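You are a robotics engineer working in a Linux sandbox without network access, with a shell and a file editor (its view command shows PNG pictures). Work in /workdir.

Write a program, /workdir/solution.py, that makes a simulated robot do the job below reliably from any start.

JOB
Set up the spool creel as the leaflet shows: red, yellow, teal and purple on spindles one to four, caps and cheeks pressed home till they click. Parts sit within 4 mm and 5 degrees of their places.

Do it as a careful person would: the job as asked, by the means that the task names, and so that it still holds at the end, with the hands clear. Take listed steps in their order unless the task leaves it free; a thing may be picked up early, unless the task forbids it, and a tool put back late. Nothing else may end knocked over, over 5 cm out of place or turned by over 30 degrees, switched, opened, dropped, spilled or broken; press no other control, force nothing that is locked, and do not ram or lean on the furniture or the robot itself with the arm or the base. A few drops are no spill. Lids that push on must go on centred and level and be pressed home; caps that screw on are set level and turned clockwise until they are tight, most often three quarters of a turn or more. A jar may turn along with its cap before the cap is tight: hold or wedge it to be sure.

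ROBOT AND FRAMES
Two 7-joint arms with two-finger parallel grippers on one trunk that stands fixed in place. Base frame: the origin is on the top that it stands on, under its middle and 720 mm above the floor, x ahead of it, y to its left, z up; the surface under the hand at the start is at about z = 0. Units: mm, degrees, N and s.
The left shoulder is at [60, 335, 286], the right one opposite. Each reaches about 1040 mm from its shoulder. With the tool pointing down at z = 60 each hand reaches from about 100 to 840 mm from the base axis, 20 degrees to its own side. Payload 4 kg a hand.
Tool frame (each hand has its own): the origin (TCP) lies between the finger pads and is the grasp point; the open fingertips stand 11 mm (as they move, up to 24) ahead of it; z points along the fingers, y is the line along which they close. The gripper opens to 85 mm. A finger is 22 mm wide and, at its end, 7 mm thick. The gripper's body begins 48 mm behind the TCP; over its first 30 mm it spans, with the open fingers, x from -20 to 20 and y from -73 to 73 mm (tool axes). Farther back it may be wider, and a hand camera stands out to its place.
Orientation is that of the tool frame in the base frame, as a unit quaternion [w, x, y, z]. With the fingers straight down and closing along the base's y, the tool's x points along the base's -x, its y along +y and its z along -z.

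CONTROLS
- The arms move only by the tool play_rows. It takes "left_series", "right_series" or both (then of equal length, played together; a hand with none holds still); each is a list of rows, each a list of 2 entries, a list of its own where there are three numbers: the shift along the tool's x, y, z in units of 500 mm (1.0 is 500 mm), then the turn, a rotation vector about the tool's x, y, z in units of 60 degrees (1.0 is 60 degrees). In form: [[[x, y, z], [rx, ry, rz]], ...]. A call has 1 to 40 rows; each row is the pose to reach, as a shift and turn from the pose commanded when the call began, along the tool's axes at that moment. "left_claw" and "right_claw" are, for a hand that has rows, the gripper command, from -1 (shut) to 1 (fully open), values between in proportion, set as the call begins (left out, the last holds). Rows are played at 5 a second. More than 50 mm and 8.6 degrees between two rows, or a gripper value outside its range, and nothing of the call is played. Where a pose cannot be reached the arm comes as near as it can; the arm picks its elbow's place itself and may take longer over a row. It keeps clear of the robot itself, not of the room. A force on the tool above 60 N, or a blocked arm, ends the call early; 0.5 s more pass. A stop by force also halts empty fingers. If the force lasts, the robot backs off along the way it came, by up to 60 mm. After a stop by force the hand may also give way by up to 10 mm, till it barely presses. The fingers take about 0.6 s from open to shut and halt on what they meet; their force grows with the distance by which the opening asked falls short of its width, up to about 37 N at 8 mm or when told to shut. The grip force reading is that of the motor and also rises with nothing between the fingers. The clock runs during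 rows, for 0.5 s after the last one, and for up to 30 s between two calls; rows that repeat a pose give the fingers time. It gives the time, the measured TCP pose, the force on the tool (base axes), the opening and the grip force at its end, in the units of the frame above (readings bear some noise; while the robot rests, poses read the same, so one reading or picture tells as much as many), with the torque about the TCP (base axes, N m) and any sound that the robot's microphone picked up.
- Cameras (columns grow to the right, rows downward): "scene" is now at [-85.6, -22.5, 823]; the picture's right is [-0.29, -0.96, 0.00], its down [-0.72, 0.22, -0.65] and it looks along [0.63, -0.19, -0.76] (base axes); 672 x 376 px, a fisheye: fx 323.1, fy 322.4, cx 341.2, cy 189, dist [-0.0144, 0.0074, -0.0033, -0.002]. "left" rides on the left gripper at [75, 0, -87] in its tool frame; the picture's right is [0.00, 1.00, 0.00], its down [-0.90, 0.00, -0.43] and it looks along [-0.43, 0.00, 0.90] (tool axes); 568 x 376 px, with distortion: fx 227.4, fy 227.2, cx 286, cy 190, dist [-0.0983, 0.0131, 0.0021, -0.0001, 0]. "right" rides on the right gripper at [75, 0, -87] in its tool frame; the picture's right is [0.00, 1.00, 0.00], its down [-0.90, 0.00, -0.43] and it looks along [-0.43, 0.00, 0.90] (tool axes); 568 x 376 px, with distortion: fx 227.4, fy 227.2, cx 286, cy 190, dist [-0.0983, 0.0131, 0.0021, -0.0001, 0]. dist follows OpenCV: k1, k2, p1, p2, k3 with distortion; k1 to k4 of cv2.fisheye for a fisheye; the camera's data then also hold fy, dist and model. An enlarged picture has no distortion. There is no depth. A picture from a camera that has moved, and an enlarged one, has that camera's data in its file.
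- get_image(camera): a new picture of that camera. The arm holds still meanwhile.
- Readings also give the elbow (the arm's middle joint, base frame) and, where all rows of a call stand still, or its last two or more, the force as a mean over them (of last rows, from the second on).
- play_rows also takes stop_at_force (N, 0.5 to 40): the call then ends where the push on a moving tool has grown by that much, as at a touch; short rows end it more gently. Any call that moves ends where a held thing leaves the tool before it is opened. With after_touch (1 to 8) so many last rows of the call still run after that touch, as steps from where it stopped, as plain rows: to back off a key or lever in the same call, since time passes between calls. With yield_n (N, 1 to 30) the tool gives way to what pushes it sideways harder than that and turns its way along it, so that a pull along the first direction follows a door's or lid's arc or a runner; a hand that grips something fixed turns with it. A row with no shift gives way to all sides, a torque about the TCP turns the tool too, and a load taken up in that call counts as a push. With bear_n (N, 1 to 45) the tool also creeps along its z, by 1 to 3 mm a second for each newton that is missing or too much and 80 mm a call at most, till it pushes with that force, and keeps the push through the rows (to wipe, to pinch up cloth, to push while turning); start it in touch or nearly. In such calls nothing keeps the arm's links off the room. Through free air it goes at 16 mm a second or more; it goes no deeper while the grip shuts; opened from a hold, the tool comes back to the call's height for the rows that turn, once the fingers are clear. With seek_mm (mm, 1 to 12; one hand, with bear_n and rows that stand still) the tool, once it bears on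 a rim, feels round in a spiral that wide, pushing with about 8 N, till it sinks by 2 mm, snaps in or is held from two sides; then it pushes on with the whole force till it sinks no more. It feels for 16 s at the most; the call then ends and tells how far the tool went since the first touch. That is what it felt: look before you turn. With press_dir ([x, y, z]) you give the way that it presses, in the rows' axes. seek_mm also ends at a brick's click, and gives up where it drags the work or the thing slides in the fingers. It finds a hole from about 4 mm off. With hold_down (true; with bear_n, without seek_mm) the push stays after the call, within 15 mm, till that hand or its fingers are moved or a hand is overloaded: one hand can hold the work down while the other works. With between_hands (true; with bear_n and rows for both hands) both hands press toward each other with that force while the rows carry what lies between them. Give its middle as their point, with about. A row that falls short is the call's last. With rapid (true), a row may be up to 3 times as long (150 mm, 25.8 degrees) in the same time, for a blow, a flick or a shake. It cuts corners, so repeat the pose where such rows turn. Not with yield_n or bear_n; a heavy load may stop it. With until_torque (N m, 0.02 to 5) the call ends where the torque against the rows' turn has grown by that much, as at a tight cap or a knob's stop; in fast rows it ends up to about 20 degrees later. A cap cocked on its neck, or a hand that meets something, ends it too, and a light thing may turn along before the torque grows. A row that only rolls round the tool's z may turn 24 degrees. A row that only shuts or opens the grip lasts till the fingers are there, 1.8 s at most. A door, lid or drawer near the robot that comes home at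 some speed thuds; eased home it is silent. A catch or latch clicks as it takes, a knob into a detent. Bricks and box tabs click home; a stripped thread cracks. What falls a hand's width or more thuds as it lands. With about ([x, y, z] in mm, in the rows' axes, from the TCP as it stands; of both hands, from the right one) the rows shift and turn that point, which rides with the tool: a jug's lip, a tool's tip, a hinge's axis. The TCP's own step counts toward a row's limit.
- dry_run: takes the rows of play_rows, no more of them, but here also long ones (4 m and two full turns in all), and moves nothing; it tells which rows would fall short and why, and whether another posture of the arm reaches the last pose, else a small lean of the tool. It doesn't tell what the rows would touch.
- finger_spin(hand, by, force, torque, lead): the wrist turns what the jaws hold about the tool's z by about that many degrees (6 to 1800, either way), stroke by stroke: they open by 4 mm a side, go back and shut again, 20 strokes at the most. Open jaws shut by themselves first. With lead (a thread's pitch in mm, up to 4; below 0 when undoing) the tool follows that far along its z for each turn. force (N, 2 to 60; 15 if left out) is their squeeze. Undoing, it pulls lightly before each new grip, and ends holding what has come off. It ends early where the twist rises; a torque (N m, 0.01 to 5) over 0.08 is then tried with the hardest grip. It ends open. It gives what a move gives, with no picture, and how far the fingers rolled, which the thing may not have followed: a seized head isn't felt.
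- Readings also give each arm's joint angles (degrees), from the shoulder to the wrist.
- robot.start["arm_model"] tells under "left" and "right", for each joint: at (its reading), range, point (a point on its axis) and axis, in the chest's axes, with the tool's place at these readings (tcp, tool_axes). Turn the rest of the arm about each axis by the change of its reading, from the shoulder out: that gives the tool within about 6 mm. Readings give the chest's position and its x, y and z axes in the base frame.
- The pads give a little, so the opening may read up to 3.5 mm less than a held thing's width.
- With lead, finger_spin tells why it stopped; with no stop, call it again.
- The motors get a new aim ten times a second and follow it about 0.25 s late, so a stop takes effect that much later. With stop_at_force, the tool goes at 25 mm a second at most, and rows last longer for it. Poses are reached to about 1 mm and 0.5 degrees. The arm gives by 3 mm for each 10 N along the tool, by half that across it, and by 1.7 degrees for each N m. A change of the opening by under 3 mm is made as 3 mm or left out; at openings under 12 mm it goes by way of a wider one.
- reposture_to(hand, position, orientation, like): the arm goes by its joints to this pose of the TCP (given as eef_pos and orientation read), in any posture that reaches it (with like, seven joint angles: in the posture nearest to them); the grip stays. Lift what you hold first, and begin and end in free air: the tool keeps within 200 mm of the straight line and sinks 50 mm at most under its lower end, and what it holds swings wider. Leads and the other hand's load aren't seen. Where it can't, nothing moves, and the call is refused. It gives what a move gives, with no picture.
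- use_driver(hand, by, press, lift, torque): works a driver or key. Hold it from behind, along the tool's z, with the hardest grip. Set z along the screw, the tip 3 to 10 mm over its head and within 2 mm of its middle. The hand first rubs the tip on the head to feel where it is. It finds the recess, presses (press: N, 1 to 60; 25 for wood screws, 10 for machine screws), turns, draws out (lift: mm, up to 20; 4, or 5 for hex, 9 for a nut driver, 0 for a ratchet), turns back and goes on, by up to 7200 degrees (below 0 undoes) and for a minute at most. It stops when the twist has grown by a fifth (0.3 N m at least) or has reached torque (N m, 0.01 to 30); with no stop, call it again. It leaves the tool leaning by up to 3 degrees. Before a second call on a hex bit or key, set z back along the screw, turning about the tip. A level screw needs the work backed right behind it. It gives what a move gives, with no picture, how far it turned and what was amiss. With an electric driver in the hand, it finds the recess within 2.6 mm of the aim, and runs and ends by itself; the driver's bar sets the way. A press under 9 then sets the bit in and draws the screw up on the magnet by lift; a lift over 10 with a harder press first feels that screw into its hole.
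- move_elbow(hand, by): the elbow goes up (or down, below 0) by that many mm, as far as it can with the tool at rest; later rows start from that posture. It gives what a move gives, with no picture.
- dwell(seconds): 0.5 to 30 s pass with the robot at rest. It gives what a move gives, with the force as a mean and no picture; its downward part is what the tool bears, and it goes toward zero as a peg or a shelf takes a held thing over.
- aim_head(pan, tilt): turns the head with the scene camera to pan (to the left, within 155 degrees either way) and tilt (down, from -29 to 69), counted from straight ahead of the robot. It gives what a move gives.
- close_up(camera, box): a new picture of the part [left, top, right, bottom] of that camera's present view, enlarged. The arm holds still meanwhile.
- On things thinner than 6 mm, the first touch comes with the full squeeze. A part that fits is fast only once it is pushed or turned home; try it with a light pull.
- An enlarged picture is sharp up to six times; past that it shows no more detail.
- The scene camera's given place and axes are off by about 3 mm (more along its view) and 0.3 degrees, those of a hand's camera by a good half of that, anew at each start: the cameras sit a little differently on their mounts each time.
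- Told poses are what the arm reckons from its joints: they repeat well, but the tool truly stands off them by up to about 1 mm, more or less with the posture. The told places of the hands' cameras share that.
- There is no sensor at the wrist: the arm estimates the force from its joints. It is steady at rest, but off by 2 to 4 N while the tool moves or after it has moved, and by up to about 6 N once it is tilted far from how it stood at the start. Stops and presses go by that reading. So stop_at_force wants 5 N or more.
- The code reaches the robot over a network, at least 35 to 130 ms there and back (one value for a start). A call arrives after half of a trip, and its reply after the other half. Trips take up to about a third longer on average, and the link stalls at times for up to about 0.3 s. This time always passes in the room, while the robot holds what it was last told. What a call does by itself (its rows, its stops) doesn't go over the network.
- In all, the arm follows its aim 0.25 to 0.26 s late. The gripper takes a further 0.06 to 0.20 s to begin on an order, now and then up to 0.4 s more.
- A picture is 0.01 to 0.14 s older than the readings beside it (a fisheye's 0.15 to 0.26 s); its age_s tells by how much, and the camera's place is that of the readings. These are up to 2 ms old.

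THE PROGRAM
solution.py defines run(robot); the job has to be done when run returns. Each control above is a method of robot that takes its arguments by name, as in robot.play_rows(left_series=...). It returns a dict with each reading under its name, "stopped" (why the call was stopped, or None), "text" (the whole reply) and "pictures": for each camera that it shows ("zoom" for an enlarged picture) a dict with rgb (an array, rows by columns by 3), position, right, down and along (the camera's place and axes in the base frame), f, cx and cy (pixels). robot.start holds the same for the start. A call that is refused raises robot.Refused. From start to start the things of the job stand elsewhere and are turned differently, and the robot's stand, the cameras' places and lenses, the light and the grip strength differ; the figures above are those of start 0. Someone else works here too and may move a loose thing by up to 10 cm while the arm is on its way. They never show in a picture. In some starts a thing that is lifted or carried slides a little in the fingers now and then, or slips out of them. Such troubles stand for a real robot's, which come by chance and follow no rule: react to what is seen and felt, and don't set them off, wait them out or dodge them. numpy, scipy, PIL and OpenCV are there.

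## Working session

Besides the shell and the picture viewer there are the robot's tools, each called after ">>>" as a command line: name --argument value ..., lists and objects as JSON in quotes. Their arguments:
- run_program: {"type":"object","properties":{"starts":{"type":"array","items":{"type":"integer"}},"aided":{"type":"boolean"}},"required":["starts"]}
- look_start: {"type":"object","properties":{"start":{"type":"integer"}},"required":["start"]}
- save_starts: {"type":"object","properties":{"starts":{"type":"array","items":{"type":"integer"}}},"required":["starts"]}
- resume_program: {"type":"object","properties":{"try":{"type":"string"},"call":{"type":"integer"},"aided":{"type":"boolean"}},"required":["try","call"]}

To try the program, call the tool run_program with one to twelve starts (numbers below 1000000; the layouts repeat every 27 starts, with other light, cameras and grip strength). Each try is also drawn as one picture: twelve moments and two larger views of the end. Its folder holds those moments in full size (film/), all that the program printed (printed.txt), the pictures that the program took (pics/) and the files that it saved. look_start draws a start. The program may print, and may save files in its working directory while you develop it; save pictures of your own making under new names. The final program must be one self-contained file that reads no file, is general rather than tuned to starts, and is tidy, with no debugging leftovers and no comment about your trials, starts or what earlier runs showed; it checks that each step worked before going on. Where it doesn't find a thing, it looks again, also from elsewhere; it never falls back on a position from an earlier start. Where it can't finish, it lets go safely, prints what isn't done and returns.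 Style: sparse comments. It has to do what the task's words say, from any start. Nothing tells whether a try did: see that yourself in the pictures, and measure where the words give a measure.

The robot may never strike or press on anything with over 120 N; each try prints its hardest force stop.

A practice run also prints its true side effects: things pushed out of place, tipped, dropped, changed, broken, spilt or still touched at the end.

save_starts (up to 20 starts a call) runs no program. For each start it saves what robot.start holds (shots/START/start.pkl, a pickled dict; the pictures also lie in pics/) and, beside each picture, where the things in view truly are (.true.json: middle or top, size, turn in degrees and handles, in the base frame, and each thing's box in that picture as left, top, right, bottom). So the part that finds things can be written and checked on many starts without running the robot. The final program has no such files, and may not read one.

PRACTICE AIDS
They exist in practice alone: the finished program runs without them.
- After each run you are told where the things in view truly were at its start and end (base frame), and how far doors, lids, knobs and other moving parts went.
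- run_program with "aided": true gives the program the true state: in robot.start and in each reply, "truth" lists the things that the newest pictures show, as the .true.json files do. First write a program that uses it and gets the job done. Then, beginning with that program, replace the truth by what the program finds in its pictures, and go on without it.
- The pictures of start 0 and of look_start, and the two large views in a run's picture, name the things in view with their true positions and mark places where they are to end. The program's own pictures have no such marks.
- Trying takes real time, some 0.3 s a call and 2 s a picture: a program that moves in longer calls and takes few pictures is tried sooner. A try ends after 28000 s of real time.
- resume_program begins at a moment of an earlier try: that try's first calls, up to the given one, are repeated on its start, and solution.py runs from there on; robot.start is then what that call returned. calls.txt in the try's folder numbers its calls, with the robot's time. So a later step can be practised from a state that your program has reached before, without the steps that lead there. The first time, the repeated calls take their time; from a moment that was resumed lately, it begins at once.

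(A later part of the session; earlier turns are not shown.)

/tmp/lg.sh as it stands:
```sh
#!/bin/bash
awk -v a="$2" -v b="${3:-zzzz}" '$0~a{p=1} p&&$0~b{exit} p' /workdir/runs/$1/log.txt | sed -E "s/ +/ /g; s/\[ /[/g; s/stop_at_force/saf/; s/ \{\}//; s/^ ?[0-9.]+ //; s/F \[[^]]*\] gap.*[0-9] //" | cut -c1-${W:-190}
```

```bash
cd /workdir; cat src/f_bench.py; cat dev/lg.sh dev/ev.sh dev/log.py dev/drop.py
```

```text
# ---------------------------------------------------------------- how each kind of part is handled

@dataclasses.dataclass
class Grasp:
    pose: np.ndarray        # of the tool in the part's frame
    width: float
    opening: float          # of the fingers as they come down
    cost: float
    let_go: float           # height over the seat at which the fingers open


def grasps(width, height, depth, tilts, cost=0.0, let_go=0.0, ways=(np.eye(4),)):
    """Grasps whose fingertips reach depth beyond the point at that height on the part's axis, the best tilt first.
    They close along the part's y, unless other ways are given."""
    return [Grasp(shift(z=height) @ way @ pointing_down(0, tilt) @ shift(z=depth - fingertip(width)),
                  width, width + spare, cost + 0.7 * rank + extra, let_go)
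            for way in ways for spare, extra in ((13, 0), (5, 25)) for rank, tilt in enumerate(tilts)]


@dataclasses.dataclass
class Kind:
    solid: Solid
    grasps: list
    turns: np.ndarray       # that leave the part the same
    free: tuple             # 0 for the turn that can't be seen
    entry: float            # height over its seat at which it meets the spindle, slot or notch
    flat: np.ndarray        # how it lies when it has fallen over
    hop: float = 2.5        # the step in which it feels for the way in
    slide: tuple = (2.5, 0.4, 2)    # how it may shift in the fingers: along them, across and down
    slack: float = 7.0      # how much the fingers open to let go
    least: float = 0.63     # the share of its outline that has to show before it counts as found
    clicks: bool = False

    @property
    def upright(self):
        return shift(z=-self.solid.low[2])

    @property
    def long(self):
        return bool(self.solid.radius > 100)


ANY_WAY = np.array([turn(z=yaw) for yaw in range(0, 360, 15)])
TWO_WAYS = ANY_WAY[::12]
EITHER_END = np.concatenate([ANY_WAY, shift(z=70) @ turn(x=180) @ ANY_WAY])
ROLLED = np.concatenate([TWO_WAYS @ turn(x=roll) for roll in (0, -8, 8, -14, 14, -20, 20, -28, 28)])
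ROUND, ANGULAR = (1, 1, 1, 1, 1, 0), (1, 1, 1, 1, 1, 1)
SLANTS = (45, -45, 55, -35, 35, -55, 90)
EDGEWISE, ENDWISE = [turn(z=90)], [turn(x=roll) @ shift(x) for x in (0, -6, 6) for roll in (90, -90)]
GRASPS = {
    "washer": [*grasps(38, 2.5, 3, (32, 26, 40), let_go=6), *grasps(38, 0, 0.5, (0,), 12, let_go=25),
               *grasps(38, 2.5, 0, (-20, -35, 50), 30, let_go=25)],
    "spool": [*grasps(51.5, 55, 15, (0, 12, -12, 25, 38)), *grasps(49, 40, 12, SLANTS, 8),
              *grasps(70, 35, 8, (0,), 15, ways=ENDWISE[:1])],
    "cap": [*grasps(21, 10, 6, (0, 12, -12)), *grasps(21, 11.5, 2.5, SLANTS + (25, -25), 8),
            *grasps(21, 9, 2.5, (90, -90), 20, ways=[shift(z=-5), shift(z=5)]),
            *grasps(19.8, 9.9, 3, (0,), 20, ways=ENDWISE), *grasps(21, 7, 2.5, (135, -135, 125, -125), 20),
            *grasps(24, 9, 3, (0,), 50, ways=[turn(x=roll) for roll in (45, -45, 135, -135)])],
    "cheek": [*grasps(12, 45, 15, (0, 12, -12, 25, 38)), *grasps(12, 28, -10, (45, -45, 55, -55), 12),
              *grasps(72, 32, -1.5, (45, -45, 135, -135), 12, ways=EDGEWISE),
              *grasps(72, 28, 1.5, (90, -90, 70, -70, 110, -110), 20, ways=EDGEWISE),
              *grasps(40, -13, 1.5, (90, -90, 70, -70, 110, -110), 20, ways=EDGEWISE),
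              *grasps(71.3, 22.6, 1.5, (0, 20, -20), 20, ways=ENDWISE[:2])],
    "reed": [*grasps(6, 48, 14, (20, 28, 12, 0)),
             *grasps(61.6, 30.8, 5.5, (0, -15), 20, ways=[shift(-70) @ turn(x=roll) for roll in (90, -90)])],
    "bar": [*grasps(9.5, 0, 6, (12, 0, 22), let_go=3),
            *grasps(9.5, 0, 2, (0, 20, -20), 30, let_go=3, ways=[shift(x) for x in (0, -45, 45, -88, 88)])],
}
KINDS = {
    "washer": Kind(WASHER, GRASPS["washer"], ANY_WAY, ROUND, TIP - 25.5, np.eye(4)),
    "spool": Kind(SPOOL, GRASPS["spool"], EITHER_END, ROUND, TIP - 30, shift(-35, 0, 24.6) @ turn(y=90)),
    "cap": Kind(CAP, GRASPS["cap"], ANY_WAY, ROUND, TIP - 103.5, shift(-10, 0, 10.4) @ turn(y=90),
                least=0.72, clicks=True),
    "cheek": Kind(CHEEK, GRASPS["cheek"], TWO_WAYS, ANGULAR, 14, shift(z=6) @ turn(x=-90),
                  hop=1.4, slide=(1.2, 0.4, 1.5), clicks=True),
    "reed": Kind(REED, GRASPS["reed"], TWO_WAYS, ANGULAR, 46, shift(0, -31, 7.2) @ turn(x=-90), hop=2, slide=(1, 0.4, 5)),
    "bar": Kind(BAR, GRASPS["bar"], ROLLED, (1, 1, 1, 0, 1, 1), 22, shift(z=8.3), hop=2, slide=(2.5, 0.4, 1), slack=3),
}
OFF_SHADOW = [shift(*5 * T[:2, 0]) for T in ANY_WAY[::4]]    # a cap's shadow draws its pattern to one side
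ALSO_RESTS = {"cap": [*OFF_SHADOW, *ANY_WAY[::2] @ KINDS["cap"].flat, shift(z=19.8) @ turn(x=180)],
              "cheek": [shift(z=36) @ turn(y=angle) @ shift(z=-22.6) for angle in (90, -90, 180)]}
STEPS = [*[("washer", shift(x, y, 25.5)) for x, y in SPINDLES],
         *[(yarn + " spool", shift(x, y, 30)) for yarn, (x, y) in zip(YARNS, SPINDLES)],
         *[("cap", shift(x, y, 103.5)) for x, y in SPINDLES],
         *[("cheek", shift(x, y, 24.5) @ turn(z=90)) for x, y in SLOTS],
         ("reed", shift(0, -40, 36.5)),
         *[("bar", shift(0, y, 65.5)) for y in (-19, -61)]]
IN_RACK = [*[("cheek", shift(x, y, 19.5)) for x, y in CHEEK_PLACES], ("reed", shift(0, -85, 16)),
           *[("bar", shift(0, y, 21)) for y in (25.5, -29.5)]]
FIXTURES = {"leaflet": LEAFLET, "base": BASE, "rack": RACK, "board": BOARD}
TABLE, WIDTH = ((-60, 740), (-800, 800)), 1236


def kind_of(name):
    return KINDS[name.split()[-1]]


def new_part(name, pose):
    return Thing(kind_of(name).solid, pose, name)


def misplacement(part, seat):
    """How far a part is from lying in that seat, whichever way round: the larger of its mm and its degrees."""
    kind, middle = kind_of(part.name), shift(*part.solid.middle)
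    offs = [numbers(inv(seat @ middle) @ part.pose @ T @ middle) * kind.free for T in kind.turns]
    return np.linalg.norm(np.reshape(offs, (-1, 2, 3)), axis=2).max(1).min()


def leeway(part, shifts, turns, axes=np.eye(3)):
    """A spread for fitting in the part's own axes, from one along and about other axes."""
    shares = (axes @ part.pose[:3, :3]).T ** 2
    return np.sqrt(np.r_[shares @ np.square(shifts), shares @ np.square(turns)]) * kind_of(part.name).free


def on_table(pose):
    return shift(*pose[:2, 3]) @ turn(z=yaw_of(pose))


class Bench:
    """What stands on the table, as last seen. Loose parts stand upright by themselves; the others that are still to
    be fitted are in the rack or have fallen. Placed parts are kept in the base's frame."""

    def __init__(self, hands):
        self.hands = hands
        self.posts = [Thing(POST, shift(*hand.arm.shoulder[:2])) for hand in hands]
        self.mast = Thing(MAST_FOOT, np.eye(4))
        self.room = [Thing(Solid(Piece(3000, 3000, (-500, 0))), np.eye(4)),
                     rod(np.array([0, 0, 90]), np.array([-100, 0, 800]), 25),
                     rod(np.array([-100, -30, 800]), np.array([-100, 30, 800]), 70)]
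        self.fixtures, self.scores, self.studied = {}, {}, set()
        self.spots = grid((0, 680), (-760, 760), 40.0).reshape(-1, 3)
        self.unseen = np.ones(len(self.spots), bool)
        self.loose, self.racked, self.fallen, self.placed = [], [], [], []

    @property
    def base(self):
        return self.fixtures["base"]

    @property
    def parts(self):
        return self.fallen + self.racked + self.loose

    def forget(self, part):
        for parts in (self.loose, self.racked, self.fallen):
            parts[:] = [p for p in parts if p is not part]

    def remaining(self):
        return [(name, seat) for name, seat in STEPS if not any(apart(part.pose, seat) < 1 for part in self.placed)]

    def named(self, name):
        return [part for part in self.parts if part.name == name]

    def assembled(self):
        return [part.at(self.base.pose @ part.pose) for part in self.placed]

    def things(self, *without):
        everything = [*self.fixtures.values(), *self.parts, self.mast, *self.posts]
        return [t for t in everything if t not in without] + self.assembled()

    def obstacles(self, *without):
        """The same with the room; the base comes piece by piece, so that each spindle counts by itself."""
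        base = self.fixtures.get("base")
        bits = [Thing(Solid(p), base.pose) for p in BASE.pieces if not p.cut] if base else []
        return self.things(base, *without) + bits + self.room

    def on_top(self, part):
        return np.abs(self.spots - part.middle)[:, :2].max(1).min() < 70

    def has_room_for(self, part, overlap):
        """Whether this part would be over the table, and nothing else is known to be there."""
        edges = apply(part.pose, part.solid.outline(1e3 * UP)[0])
        others = self.things(part, self.fixtures["rack"], self.fixtures["leaflet"]) + self.room[:1]
        known = any(t.solid is part.solid and np.linalg.norm(t.middle - part.middle) < 13 for t in others)
        in_the_open = self.on_top(part) and self.fixtures["leaflet"].distance(part.middle) > 2
        return in_the_open and not known and all(t.distance(edges).min() > -overlap for t in others)

    def level_at(self, point, name):
        """The height of what a part at this place would rest on."""
        level = 0.0
        for fixture, top in (("board", 8), ("rack", 6), ("base", DECK)):
            if fixture in self.fixtures:
                spot = apply(inv(self.fixtures[fixture].pose), point)
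                if FIXTURES[fixture].pieces[0].distance(spot * [1, 1, 0] + UP) < 0:
                    level = top
                if (fixture, name) == ("board", "washer") and np.linalg.norm(spot[:2] - PEGS, axis=1).min() < 16:
                    level = 16
        return level

    def find_fixtures(self, views):
        for name, solid in FIXTURES.items():
            if self.scores.get(name, 0) < 1.8 * PATTERNS[name].least:
                area = ((350, 740), (-500, 500)) if name == "leaflet" else TABLE
                for score, pose in PATTERNS[name].search(views, *area)[:1]:
                    if score > self.scores.get(name, 0):
                        self.fixtures[name], self.scores[name] = Thing(solid, pose, name), score
                        if name == "rack":
                            self.racked = [new_part(part, pose @ place) for part, place in IN_RACK]

    def find_walls(self, views):
        x, y = self.fixtures["leaflet"].middle[:2]
        far = PATTERNS["far wall"].search(views, (x + 90, x + 230), (y + 480, y + 480))[0][1][0, 3]
        side = PATTERNS["side wall"].search(views, (500, 500), (-900, -400))[0][1][1, 3]
        self.spots = self.spots[(self.spots[:, 0] < far - 40) & (np.abs(self.spots[:, 1] - side - WIDTH / 2) < WIDTH / 2 - 20)]
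        self.unseen = np.ones(len(self.spots), bool)
        self.room += [Thing(Solid(Piece((far - 10, 3000), 3000, 3000)), np.eye(4)),
                      Thing(Solid(Piece(3000, (-3000, side + 3), 3000)), np.eye(4))]

    def yarn_of(self, views, pose):
        """The colour of the spool at this pose, if its side shows."""
        angles = np.radians(np.arange(0, 360, 10))
        side = apply(pose, [(25 * np.cos(a), 25 * np.sin(a), z) for a in angles for z in range(12, 62, 8)])
        shares = np.zeros(len(YARNS))
        for view in views:
            seen = side[view.sees(side, [Thing(SPOOL, pose)])]
            if len(seen) > 5:
                shares = np.maximum(shares, [view.likeness(yarn, seen[None]).mean() for yarn in YARNS])
        return YARNS[shares.argmax()] if shares.max() > 0.2 else None

    def sightings(self, views, name, pattern, x, y):
        """Scores and poses of a pattern, each on the level that a part would rest on there."""
        for score, pose in PATTERNS[pattern].search(views, x, y, 16 if name == "washer" else 0):
            level = self.level_at(pose[:3, 3], name)
            middle = apply(pose, [0, 0, PATTERNS[pattern].marks[0][1]])
            middle = views[0].on_level(views[0].project(middle), middle[2] - pose[2, 3] + level)
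            yield score, shift(*middle[:2], level) @ turn(z=yaw_of(pose))

    def take_stock(self, views, x=TABLE[0], y=TABLE[1]):
        """Brings the list of loose parts up to date with what these views show of that area."""
        screens = self.things(*self.parts) + [part.boxed(10) for part in self.racked + self.fallen]
        screens += [link for hand in self.hands for link in hand.links()[:2]]
        taken = [thing.boxed(3) for thing in self.things(*self.parts, self.fixtures.get("board"))]

        def shows(part, screens, margin):
            top = apply(part.pose, [[a, b, 1.2] for a, b in ((0.6, 0), (-0.6, 0), (0, 0.6), (0, -0.6))] * part.solid.high)
            return np.any([view.sees(top, screens, margin) for view in views], 0).mean()

        def in_sight(part):
            clear = self.on_top(part) and all(t.distance(part.middle) > 0 for t in taken)
            return clear and shows(part, screens + found, 0) > 0.6

        found = []
        for name in ("spool", "washer", "cap"):
            for score, pose in self.sightings(views, name, name, x, y):
                part = new_part(name, pose)
                if name == "spool":
                    yarn = self.yarn_of(views, pose)
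                    known = [p.name for p in self.loose if p.solid is SPOOL and apart(p.pose, pose) < 15]
                    part.name = f"{yarn} spool" if yarn else known[0] if known and score > 0.5 else None
                if part.name and in_sight(part):
                    starts = [part.at(pose @ T) for T in [np.eye(4), *OFF_SHADOW * (name == "cap")]]
                    fits = [fit(views, start, (6, 6, 0.3, 0, 0, 0), screens + found) for start in starts]
                    part.pose, share = best_of((T, share * in_sight(part.at(T))) for T, share in fits)
                    if share > KINDS[name].least:
                        found.append(part)
                        self.scores[part] = score * share
        for old in self.loose:
            inside = x[0] + 15 < old.middle[0] < x[1] - 15 and y[0] + 15 < old.middle[1] < y[1] - 15
            again = any(p.solid is old.solid and apart(p.pose, old.pose) < 22 for p in found)
            if not again and not (inside and shows(old, screens + found, 20) == 1):
                found.append(old)
        self.loose = found
        within = np.all((self.spots[:, :2] > (x[0], y[0])) & (self.spots[:, :2] < (x[1], y[1])), axis=1)
        self.unseen &= ~(within & np.any([view.sees(self.spots + 10 * UP, screens + found, 10) for view in views], 0))

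    def guesses(self, view, name, x, y):
        """The ways that a stray part of that name might stand or lie in this area of a picture."""
        kind, short = kind_of(name), name.split()[-1]
        if short in PATTERNS:
            rests = [kind.upright, *ALSO_RESTS.get(short, ())]
            for _, pose in list(self.sightings([view], short, short, x, y))[:5]:
                if short != "spool" or name.startswith(self.yarn_of([view], pose) or ""):
                    yield from (pose @ rest for rest in rests)
        if "flat " + name in PATTERNS:
            for _, pose in list(self.sightings([view], name, "flat " + name, x, y))[:6]:
                yield from (shift(z=z) @ pose @ kind.flat for z in ((0, 12, 24) if pose[2, 3] == 6 else (0,)))
        yield from (self.fixtures["rack"].pose @ place for part, place in IN_RACK if part == name)
        cocked = [shift(z=10) @ turn(y=s * 690 / kind.solid.high[0]) for s in (-1, 1) if kind.free is not ROUND]
        yield from (self.base.pose @ seat @ T for part, seat in self.remaining() if part == name for T in [np.eye(4), *cocked])
#!/bin/bash
# lg.sh RUN FROM_PATTERN [TO_PATTERN]
awk -v a="$2" -v b="${3:-zzzz}" '$0~a{p=1} p&&$0~b{exit} p' /workdir/runs/$1/log.txt | sed -E "s/q \[[^]]*\]//; s/ +/ /g; s/\[ /[/g; s/stop_at_force/saf/; s/ \{\}//; s/^ ?[0-9.]+ //" | cut -c1-${W:-190}
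#!/bin/bash
# ev.sh RUN...: the events of runs
for r in "$@"; do echo == $r; grep -E '!!|DROP|STEP|fit .* find_fallen|SET_ASIDE|DRAG|HAND_OVER|FETCH|Traceback' $r/log.txt | sed -E 's/moved \[[^]]*\] //; s/ +/ /g; s/\[ /[/g' | cut -c1-130 | awk '{k=$3 $4 $5 $6 $7; if(k==p){c++}else{if(c)printf " x%d",c+1; c=0; printf "\n%s",$0}; p=k}' | awk '/STEP/{h=$0;f="";next} /FETCH/&&h{f=1;next} h&&NF{print h;h=""} NF{print}' | head -${N:-40}; done


# ---- development logging
import pickle, time, os, traceback, sys
np.set_printoptions(precision=2, suppress=True, linewidth=220)
_LOG = open('log.txt', 'w'); _T = {'t': 0, 'n': 0, 'fit': 0, 'truth': []}
os.makedirs('fits', exist_ok=True)
def log(*a): print('%6.1f #%d' % (_T['t'], _T['n']), *a, file=_LOG, flush=True)
class Spy:
    def __init__(s, r): s.r = r; s.start = r.start; s.Refused = r.Refused
    def __getattr__(s, name):
        f = getattr(s.r, name)
        def g(**k):
            try: r = f(**k)
            except s.r.Refused as e:
                log('REFUSED', name, e); raise
            _T['n'] += 1; _T['t'] = r.get('time_s', _T['t'])
            if r.get('truth'): _T['truth'] = r['truth']
            if name in ('play_rows', 'reposture_to'):
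                side = k.get('hand') or ('left' if 'left_series' in k else 'right')
                opts = {a: (np.round(b, 2).tolist()) for a, b in k.items() if a not in ('hand', 'position', 'orientation', 'like') and 'series' not in a}
                extra = {a: b for a, b in r.items() if b and not a.startswith(('left', 'right', 'chest', 'head ', 'stopped')) and a not in ('text', 'time_s', 'pictures', 'truth')}
                lines = ['STOP' if 'changed by as much' in r['stopped'] else 'STOP ' + r['stopped'][:150]] if r['stopped'] else []
                opts.pop('press_dir', 0)
                log('  ', name[:4], side[0], sys._getframe(2).f_back.f_code.co_name, len(k.get(side + '_series', ())), opts, np.array(r[side + '_eef_pos']), 'q', np.round(r[side + '_joint angles']).astype(int), 'F', np.round(r[side + '_ft_force'], 1), 'gap', r[side + '_finger_gap'], r[side + '_grasp_force'], extra or '', ' | '.join(lines)[:400])
            return r
        return g
_fit = fit
def _overlay(view, thing, others):
    im = (255 * (view.rgb[..., ::-1] / 255.) ** .7).astype('u1').copy()
    Pp, tn, out = thing.solid.outline(apply(inv(thing.pose), view.eye))
    seen = view.sees(apply(thing.pose, Pp + .35 * out), [thing, *others])
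    for u in view.project(apply(thing.pose, Pp[seen])): cv2.circle(im, (int(round(u[0] * 16)), int(round(u[1] * 16))), 12, (255, 255, 0), -1, cv2.LINE_AA, 4)
    return im
def _spec(t):
    for n, v in list(globals().items()):
        if v is t.solid: return n, t.pose, t.name
    return [(p.middle, p.half, p.axis, p.cut, p.drawn) for p in t.solid.pieces], t.pose, t.name
def fit(views, things, spread, others=()):
    pose, share = _fit(views, things, spread, others)
    who = sys._getframe(1).f_code.co_name
    if who in ('best_fit', '<listcomp>'): who = sys._getframe(2).f_code.co_name + '*'
    thing, *more = things if isinstance(things, list) else [things]
    if who != 'take_stock' and not (who == 'ranked' and (share < 0.72 or len(views) == 1 and share < 0.8)):
        _T['fit'] += 1; k = _T['fit']
        tr = _T['truth']; tr = tr.get('things', tr) if isinstance(tr, dict) else tr
        mid = thing.at(pose).middle; c = [t for t in tr if all(w in t['name'] for w in thing.name.split())]
        e = min([mid - t['centre'] for t in c], key=np.linalg.norm) if c else ''
        log('  fit', k, who, thing.name, 'share %.2f' % share, 'moved', numbers(inv(thing.pose) @ pose), 'at', pose[:3, 3], '%.1f' % yaw_of(pose), 'err', e)
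        cv2.imwrite('fits/%03d.jpg' % k, _overlay(views[-1], thing.at(pose), others), [1, 88])
        pickle.dump(dict(views=[dict(rgb=cv2.imencode('.jpg', v.rgb, [1, 97])[1], axes=v.axes, eye=v.eye, f=v.f, centre=v.centre, size=v.size, screens=[_spec(t) for t in v.screens]) for v in views], thing=_spec(thing), more=[_spec(t) for t in more], spread=spread, others=[_spec(t) for t in others]), open('fits/%03d.pkl' % k, 'wb'))
    return pose, share
def _wrap(cls, name, after=None):
    f = getattr(cls, name)
    def g(self, *a, **k):
        t0 = time.process_time()
        if not after: log(name.upper(), *[x if isinstance(x, str) else getattr(x, 'name', getattr(x, 'side', '')) for x in a])
        try: r = f(self, *a, **k)
        except Hiccup as e:
            if not hasattr(e, 'told'): log('!!', name, type(e).__name__, e); e.told = 1
            raise
        if after: log(name, '%.1fs' % (time.process_time() - t0), after(self, r, *a))
        return r
    setattr(cls, name, g)
for _n in ('step', 'take', 'fetch', 'aim', 'insert', 'recover', 'press', 'set_aside', 'drag', 'hand_over', 'inspect', 'withdraw'):
    if hasattr(Job, _n): _wrap(Job, _n)
for _n in ('calibrate', 'study', 'hunt', 'examine', 'find_fallen'): _wrap(Lookout, _n)
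_wrap(Bench, 'take_stock', lambda b, r, *a: ' '.join('%s%.2f@%d,%d,%d' % (p.name[:3], b.scores.get(p, 0), *p.pose[:3, 3]) for p in b.loose))
_wrap(Planner, 'pick', lambda p, r, *a: (round(r[0], 1), r[1].side, r[2].round().tolist(), 'spin', round(yaw_of(r[3])), 'tilt', round(180 - lean_of(r[4].pose)), 'w', r[4].width) if len(r) > 1 else 'none')
_wrap(Lookout, 'calibrate', lambda j, r, h: numbers(h.correction))
_wrap(Job, 'insert', lambda j, r, h, g: 'height %.1f' % (h.load.pose[2, 3] - g[2, 3]))
_wrap(Job, 'attempt', lambda j, r, *a: 'ok')
_wrap(Lookout, 'examine', lambda j, r, h, p: 'off %.1f %s' % (min(misplacement(p, j.bench.base.pose @ s) for n, s in STEPS if n == p.name), p.name))
def _dump(job):
    b = job.bench
    d = dict(n=_T['n'], start={k: v for k, v in job.lookout.robot.start.items() if k in ('arm_model', 'chest position', 'chest axes')},
             pictures={k: {a: (c.shape if a == 'rgb' else c) for a, c in dict(p).items()} for k, p in job.lookout.robot.start['pictures'].items()},
             fixtures={k: _spec(t) for k, t in b.fixtures.items()}, spots=b.spots, unseen=b.unseen, studied=b.studied,
             hands=[(h.correction, h.calibrated) for h in job.hands], scores=[b.scores.get(p, 1) for p in b.loose],
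             **{k: [_spec(t) for t in getattr(b, k)] for k in ('room', 'loose', 'racked', 'fallen', 'placed')})
    os.makedirs('state', exist_ok=True); pickle.dump(d, open('state/%d.pkl' % _T['n'], 'wb'))
def _unspec(s):
    sol, pose, name = s
    return Thing(globals()[sol] if isinstance(sol, str) else Solid(*[Piece(*zip(m - h, m + h), axis=a, cut=c, drawn=d) for m, h, a, c, d in sol]), pose, name)
def _load(job):
    d, b = _STATE, job.bench
    b.fixtures = {k: _unspec(t) for k, t in d['fixtures'].items()}; b.spots, b.unseen = d['spots'], d['unseen']
    for k in ('room', 'loose', 'racked', 'fallen', 'placed'): setattr(b, k, [_unspec(t) for t in d.get(k, ())])
    b.studied = d['studied'] if isinstance(d.get('studied'), set) else {'board'}
    b.scores = {**dict(zip(b.loose, d['scores'])), **{k: 9 for k in b.fixtures}}
    for h, (c, ok) in zip(job.hands, d['hands']): h.correction, h.calibrated = c, ok
    _T['n'] = d['n']
_step = Job.step
def _step2(self, *a):
    _dump(self); return _step(self, *a)
Job.step = _step2
_STATE = None
_run = run
def run(robot):
    spy = Spy(robot)
    if _STATE:
        spy.start = {**robot.start, **_STATE['start'], 'pictures': {k: {**p, 'rgb': np.zeros(p['rgb'], 'u1')} for k, p in _STATE['pictures'].items()}}
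        _init = Job.__init__
        def _init2(job, r): _init(job, r); _load(job)
        Job.__init__ = _init2
    try: _run(spy)
    except Exception:
        log(traceback.format_exc()); print(traceback.format_exc()[-300:])
    print('sim %.0f s, %d calls, cpu %.0f' % (_T['t'], _T['n'], time.process_time()))
_rng = None; _travel = Planner.travel; _done = set()
def _travel2(self, hand, goal):
    n = len(self.bench.placed)
    if hand.held and n not in _done:
        _done.add(n)
        if _rng.uniform() < _P[hand.held.name.split()[-1]]:
            if _rng.uniform() < 0.4: hand.move(shift(z=-_rng.uniform(0, 85)) @ hand.pose)
            else:
                way = next(w for w in self.ways(hand, goal) if self.is_free(hand, w))
                q = np.concatenate([np.linspace(a, b, 10)[1:] for a, b in zip(way, way[1:])]); k = _rng.integers(len(q) - 1)
                _travel(self, hand, q[k])
            load, hand.held = hand.load, None
            log('DROP', load.name, load.middle); hand.open(hand.gap + 20, rest=3); hand.open(0)
            raise Lost(load, 'was dropped')
    return _travel(self, hand, goal)
Planner.travel = _travel2
_run1 = run
def run(robot):
    global _rng
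    _rng = np.random.default_rng(int(abs(robot.start['left_eef_pos'][0] * 10 + robot.start['pictures']['left']['f'] * 100))); _run1(robot)
```

```bash
cd /workdir; grep -n "#84 \|#166 \|#207 " runs/031_start32/log.txt | head; dev/lg.sh 031_start32 '#5[0-9] .*AIM' '#9[0-9] ' | head -70
```

```text
105: 175.6 #84    play r insert 2 {} [176.4 -28.3 100.4] q [ 35  32 -19 117 -16  46 134] F [-0.3 -0.1 -0.5] gap 12.1 26.7  
106: 175.6 #84 !! insert Awkward the cheek doesn't find its way in
107: 175.6 #84 RECOVER 
234: 353.4 #166    play r insert 2 {} [ 155.5 -216.9   86.8] q [ 69  40  -2 125  12  60   4] F [-1.3 -0.8  0.1] gap 72.0 26.9  
235: 353.4 #166 !! insert Awkward the cheek doesn't find its way in
236: 353.4 #166 RECOVER 
304: 443.9 #207    play l approach 4 {'stop_at_force': 10} [ 152.3 -227.9  159.3] q [ 81  42   1  73  -1  65 106] F [1.1 0.4 1.9] gap 0.0 21.4  
305: 443.9 #207 !! press Hiccup the arm falls short
306: 443.9 #207 RECOVER 
```

```bash
cd /workdir; sed -n 50,135p runs/031_start32/log.txt | sed -E "s/ +/ /g; s/\[ /[/g; s/stop_at_force/saf/" | cut -c1-200
```

```text
 102.6 #37 play r approach 6 {'saf': 10} [189.8 -401.7 73. ] q [-1 28 16 140 3 37 -160] F [-2.3 0.5 1. ] gap 25.2 0.1 
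 103.8 #38 play r fetch 2 {'right_claw': -1.0} [189.8 -401.7 73. ] q [-1 28 16 140 3 37 -160] F [-2.2 0.4 1.1] gap 12.1 26.6 
 105.2 #39 play r fetch 2 {'saf': 20} [190.1 -402.2 87.1] q [-1 25 17 139 3 41 -161] F [-1.7 -0.3 1.3] gap 12.1 27.1 
 107.1 #40 play r fetch 7 {} [189.7 -402.4 204.7] q [4 6 19 129 7 70 -164] F [-0.4 -1.6 -0.5] gap 12.1 27.0 
 107.1 #40 AIM right 
 111.6 #41 repo r swing 0 {} [252.9 -333.6 218.2] q [9 9 7 120 2 73 -91] F [0.1 -0.9 1.6] gap 12.1 27.3 
 116.1 #42 repo r swing 0 {} [283.1 -233.7 236.5] q [17 11 -2 112 -4 77 -17] F [-1.2 -0.3 1.6] gap 12.1 26.9 
 120.5 #43 repo r swing 0 {} [272.4 -122.2 217.8] q [25 18 -9 107 -9 73 57] F [-1.1 0.2 0.3] gap 12.1 27.0 
 125.1 #44 repo r swing 0 {} [216.9 -11.7 205.8] q [36 24 -15 102 -16 69 132] F [-1.2 -1.3 -0.5] gap 12.1 26.8 
 125.1 #45 fit 20 check_load* cheek share 0.94 moved [0.35 0.79 -0.82 -0.27 0.13 0.41] at [213.18 -10.84 151.52] -5.5 err 
 125.1 #45 fit 21 check_load cheek share 0.95 moved [0.37 0.81 1.12 -0.24 0.11 0.41] at [213.22 -10.82 150.46] -5.5 err 
 125.1 #45 fit 22 check_load cheek share 0.92 moved [0.48 0.77 3.36 -0.23 0.06 0.34] at [213.34 -10.86 149.7 ] -5.5 err 
 125.1 #45 fit 23 check_load cheek share 0.88 moved [2.23 0.41 1.3 -0.19 -0.08 0.36] at [215.04 -11.4 144.63] -5.5 err 
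 125.1 #45 fit 24 check_load cheek share 0.81 moved [1.93 0.39 3.64 -0.15 0.24 0.3 ] at [214.74 -11.37 143.97] -5.6 err 
 125.1 #45 fit 25 check_load cheek share 0.51 moved [-0.97 0.17 2.38 0.03 0.24 -0.03] at [211.83 -11.31 139.73] -5.9 err 
 125.1 #45 fit 26 check_load cheek share 0.50 moved [-1.26 -0.36 -4.74 0.39 -0.15 -0.04] at [211.45 -11.84 129.62] -5.9 err 
 125.1 #46 fit 27 fitted base share 0.91 moved [-0.53 0.1 -0.32 -0.01 0.06 -0.03] at [204.44 -131.86 -0.32] -95.7 err [1.45 1.07 -0.52]
 125.1 #47 fit 28 aim base share 1.00 moved [0.3 -0.17 0.02 0. 0. 0. ] at [204.24 -132.14 -0.3 ] -95.7 err [1.24 0.86 -0.5 ]
 125.1 #47 INSERT right 
 133.4 #48 play r approach 10 {'saf': 10} [178.2 -31. 98.3] q [37 32 -16 118 -18 46 137] F [0.3 0.1 1.3] gap 12.1 26.4 
 134.6 #49 play r settle 3 {} [179.2 -29.4 97.3] q [38 32 -16 117 -18 46 136] F [1.8 -1.9 4.5] gap 12.1 27.1 
 135.8 #50 play r settle 3 {} [178.8 -29.6 97.4] q [38 32 -16 118 -18 46 136] F [3.5 -1.3 4.3] gap 12.1 26.6 
 137.0 #51 play r settle 3 {} [178.5 -30.3 97.8] q [37 32 -16 118 -18 45 137] F [4.4 -1.1 6.6] gap 12.1 26.5 
 138.8 #52 play r insert 12 {'saf': 8} [175.1 -30. 86.4] q [37 34 -16 118 -18 44 137] F [1.6 0.4 2.8] gap 12.1 26.3 STOP
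 139.7 #53 play r insert 2 {} [174.1 -30. 91.6] q [37 33 -16 118 -18 45 137] F [-2.7 -0.7 3.3] gap 12.1 26.7 
 140.9 #54 play r settle 3 {} [177.8 -30.5 95.9] q [37 33 -16 117 -18 46 137] F [-3.8 -0.8 2.9] gap 12.1 26.8 
 142.1 #55 play r settle 3 {} [178.5 -30.4 96.8] q [37 32 -16 118 -17 46 136] F [-5.3 -0.6 5.4] gap 12.1 26.4 
 143.3 #56 play r settle 3 {} [178.5 -30.1 97. ] q [37 32 -16 118 -17 46 136] F [-4.6 -0.5 5.4] gap 12.1 26.7 
 145.2 #57 play r insert 11 {'saf': 8} [179.3 -30.2 86. ] q [37 34 -16 118 -17 44 136] F [-3.4 0.8 1.2] gap 12.1 27.1 STOP
 146.2 #58 play r insert 2 {} [180.8 -30.2 91. ] q [37 33 -16 118 -17 45 136] F [-2.8 1.9 0.3] gap 12.1 27.2 
 147.4 #59 play r settle 3 {} [177.4 -30. 97.4] q [37 32 -17 118 -17 45 135] F [2.5 -1. 2.8] gap 12.1 26.6 
 148.5 #60 play r settle 3 {} [177.9 -29.8 97.2] q [37 32 -17 118 -17 46 136] F [4.5 -1.2 2.7] gap 12.1 26.7 
 149.7 #61 play r settle 3 {} [177.1 -29.7 97.5] q [37 32 -17 118 -17 46 136] F [5.8 -1.2 5.8] gap 12.1 27.2 
 151.5 #62 play r insert 12 {'saf': 8} [173.1 -30. 85.3] q [36 34 -17 118 -17 44 136] F [-0.5 -1.2 2.1] gap 12.1 26.6 STOP
 152.5 #63 play r insert 2 {} [172.7 -29.7 90.8] q [36 33 -18 118 -17 45 136] F [-0.4 -2. -0.1] gap 12.1 26.9 
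 153.7 #64 play r settle 3 {} [178.1 -28.5 96.2] q [37 33 -17 117 -16 46 135] F [-1.5 0.4 1.2] gap 12.1 26.9 
 154.8 #65 play r insert 11 {'saf': 8} [177.6 -29.2 96.2] q [36 33 -17 118 -17 46 136] F [-0.7 -0.2 1.4] gap 12.1 26.4 STOP
 155.8 #66 play r insert 2 {} [177.9 -28.3 101.2] q [36 32 -18 117 -17 47 135] F [-2.7 0.2 1. ] gap 12.1 26.7 
 157.0 #67 play r settle 3 {} [177.3 -31.3 96.8] q [36 32 -18 118 -17 46 136] F [-2.2 1.7 1.7] gap 12.1 27.3 
 158.1 #68 play r insert 11 {'saf': 8} [177.3 -31.2 96. ] q [36 32 -18 118 -17 45 136] F [-2.2 -0.1 2.2] gap 12.1 26.3 STOP
 159.1 #69 play r insert 2 {} [177.3 -32.2 100.6] q [36 32 -18 118 -16 46 135] F [-1.7 0.2 1.4] gap 12.1 26.6 
 160.2 #70 play r settle 3 {} [179.1 -29. 97.2] q [36 32 -18 117 -16 46 135] F [-0.7 -1.8 1.4] gap 12.1 27.3 
 161.4 #71 play r settle 3 {} [179.2 -28.8 97. ] q [36 33 -18 117 -16 46 135] F [-0.9 -2.8 3.4] gap 12.1 27.1 
 162.6 #72 play r insert 11 {'saf': 8} [179. -29.1 96.1] q [36 33 -18 117 -16 46 135] F [-1.9 -1.6 2.9] gap 12.1 26.9 STOP
 163.6 #73 play r insert 2 {} [179.4 -28.5 101.3] q [36 32 -18 117 -16 46 135] F [-2.2 0.7 0.5] gap 12.1 26.4 
 164.7 #74 play r settle 3 {} [176. -30.9 96.1] q [36 32 -18 118 -16 45 135] F [-3.5 1.7 1.1] gap 12.1 27.3 
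 165.9 #75 play r settle 3 {} [176.1 -31. 97.2] q [36 32 -18 118 -16 46 134] F [-0.7 1.3 1.8] gap 12.1 26.9 
 167.1 #76 play r settle 3 {} [176.2 -31.4 96.4] q [35 32 -18 118 -16 45 135] F [-0.7 0.7 2.8] gap 12.1 26.7 
 168.1 #77 play r insert 11 {'saf': 8} [176.4 -31.2 95.9] q [35 32 -18 118 -16 45 135] F [-0.4 0. 2.4] gap 12.1 26.6 STOP
 169.1 #78 play r insert 2 {} [175.4 -31.8 101.1] q [36 32 -18 118 -16 46 134] F [-2. -1.7 2.5] gap 12.1 26.7 
 170.2 #79 play r settle 3 {} [179.3 -31.6 96.1] q [35 33 -18 118 -16 46 135] F [-1.1 -0.5 1.1] gap 12.1 26.9 
 171.4 #80 play r insert 11 {'saf': 8} [179.2 -31.1 95.9] q [35 33 -18 118 -16 46 135] F [-1.4 -0.2 1.7] gap 12.1 26.1 STOP
 172.4 #81 play r insert 2 {} [178.9 -31.4 101. ] q [35 32 -19 118 -16 46 135] F [-1.2 -0.6 1.9] gap 12.1 26.9 
 173.6 #82 play r settle 3 {} [176.4 -28.9 96.4] q [36 33 -19 118 -16 46 134] F [-0.7 -0.3 2.3] gap 12.1 26.4 
 174.7 #83 play r insert 11 {'saf': 8} [176.8 -29.3 95.7] q [36 33 -19 118 -16 45 134] F [0.1 -1.1 2. ] gap 12.1 26.3 STOP
 175.6 #84 play r insert 2 {} [176.4 -28.3 100.4] q [35 32 -19 117 -16 46 134] F [-0.3 -0.1 -0.5] gap 12.1 26.7 
 175.6 #84 !! insert Awkward the cheek doesn't find its way in
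 175.6 #84 RECOVER 
 177.6 #85 play r rise 7 {} [176.1 -28.3 206.1] q [33 20 -21 110 -16 65 129] F [-1.9 0.8 0.6] gap 12.1 27.3 
 177.6 #85 SET_ASIDE right 
 182.1 #86 repo r swing 0 {} [216.7 -66.6 208.8] q [39 18 -12 108 -8 69 62] F [-0.4 -1.9 2.3] gap 12.1 27.2 
 186.2 #87 repo r swing 0 {} [258.2 -108. 224.1] q [45 17 -3 106 -1 74 -4] F [-1.4 -0.1 1. ] gap 12.1 26.3 
 190.3 #88 repo r swing 0 {} [300.9 -150.3 209. ] q [50 18 8 107 6 72 -70] F [0.1 0.2 1.7] gap 12.1 26.9 
 194.4 #89 repo r swing 0 {} [340. -192.9 204. ] q [56 20 16 109 14 68 -137] F [0.6 -0.1 2.8] gap 12.1 26.6 
 201.3 #90 play r approach 10 {'saf': 10} [360.6 -236.9 97.1] q [49 31 17 119 16 47 -136] F [0. 1.1 1. ] gap 12.1 26.7 
 203.6 #91 play r set_aside 10 {'saf': 7} [361.3 -237. 72.8] q [48 35 17 120 16 42 -137] F [-0.1 0.4 1.1] gap 12.1 26.8 STOP
 205.0 #92 play r let_go 3 {'right_claw': -0.55} [361.3 -236.9 72.7] q [48 35 17 120 16 42 -137] F [-0.2 0.6 1.1] gap 19.6 0.2 
 206.8 #93 play r rise 6 {} [361.5 -236.7 164.3] q [50 23 18 115 16 58 -133] F [0.8 -0.7 0.5] gap 19.6 0.1 
 206.8 #93 HUNT cheek
 209.2 #94 repo r travel 0 {} [348.3 -258.3 301.7] q [18 0 4 108 0 72 -134] F [-0.8 0.1 -0.1] gap 19.6 0.0 
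 209.2 #95 FIND_FALLEN right cheek 
 209.2 #95 fit 29 ranked cheek share 0.85 moved [-1.1 -2.12 -1.17 2.4 -2.7 -9.97] at [274.8 -391.37 43.1 ] -70.1 err 
 209.2 #95 fit 30 ranked cheek share 0.82 moved [-0.36 -3.15 -2.16 0.47 -1.26 9.56] at [323.18 -387.32 41.64] 103.8 err 
 209.2 #95 fit 31 ranked cheek share 0.89 moved [1.65 -0. -0.47 9.61 -12.34 0.55] at [296.59 -386.95 65.07] -173.5 err 
 209.2 #95 fit 32 ranked cheek share 0.91 moved [7.75 -4.89 0.07 0. 0. -0.01] at [362.86 -236.22 13.07] 90.0 err 
 209.2 #95 fit 33 ranked cheek share 0.91 moved [6.99 -4.52 0.68 0.38 0.8 -0.04] at [362.5 -236.98 13.68] 90.0 err 
 209.2 #95 fit 34 ranked cheek share 0.82 moved [-1.92 0.4 -4.83 2.63 -7.25 6.98] at [357.58 -216.53 34.08] -132.6 err 
 209.2 #95 fit 35 ranked cheek share 0.84 moved [-6.76 -4.05 0.07 -0. -0. 0.67] at [362.03 -237.21 58.53] -90.7 err 
 209.2 #95 fit 36 ranked cheek share 0.83 moved [0.74 -0.29 0.34 -0. -0. -0.08] at [296.59 -394.67 19.84] 4.5 err 
 209.2 #95 fit 37 ranked cheek share 0.87 moved [0.79 -0.88 2.92 -1.34 0.13 -0.09] at [296.69 -395.25 22.42] 4.5 err 
 225.4 #96 repo r travel 0 {} [377.2 -234.8 168.2] q [13 24 0 107 -4 64 -11] F [0.2 0.4 2. ] gap 19.3 0.1 
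 225.4 #97 fit 38 ranked cheek share 0.87 moved [-0.36 0.69 1.84 0. 0. -0.36] at [362.17 -236.57 14.91] 89.6 err [1.17 0.43 0.56]
 225.4 #97 fit 39 ranked cheek share 0.87 moved [0.13 0.3 2.07 -0.06 -0.47 -0.18] at [362.22 -236.82 15.75] 89.8 err [1.34 0.31 1.4 ]
 225.4 #97 fit 40 ranked cheek share 0.87 moved [0.02 -0.14 0.52 0. 0. -0.03] at [362.31 -236.56 15.42] 89.6 err [1.31 0.44 1.07]
 225.4 #97 fit 41 ranked cheek share 0.86 moved [0.01 0.02 0.04 0.04 -0.01 0. ] at [362.19 -236.82 15.8 ] 89.8 err [1.33 0.31 1.44]
 225.4 #97 fit 42 find_fallen cheek share 0.87 moved [0.07 0.36 -0.02 0. 0. -0.06] at [361.95 -236.48 15.4 ] 89.5 err [0.95 0.52 1.05]
```

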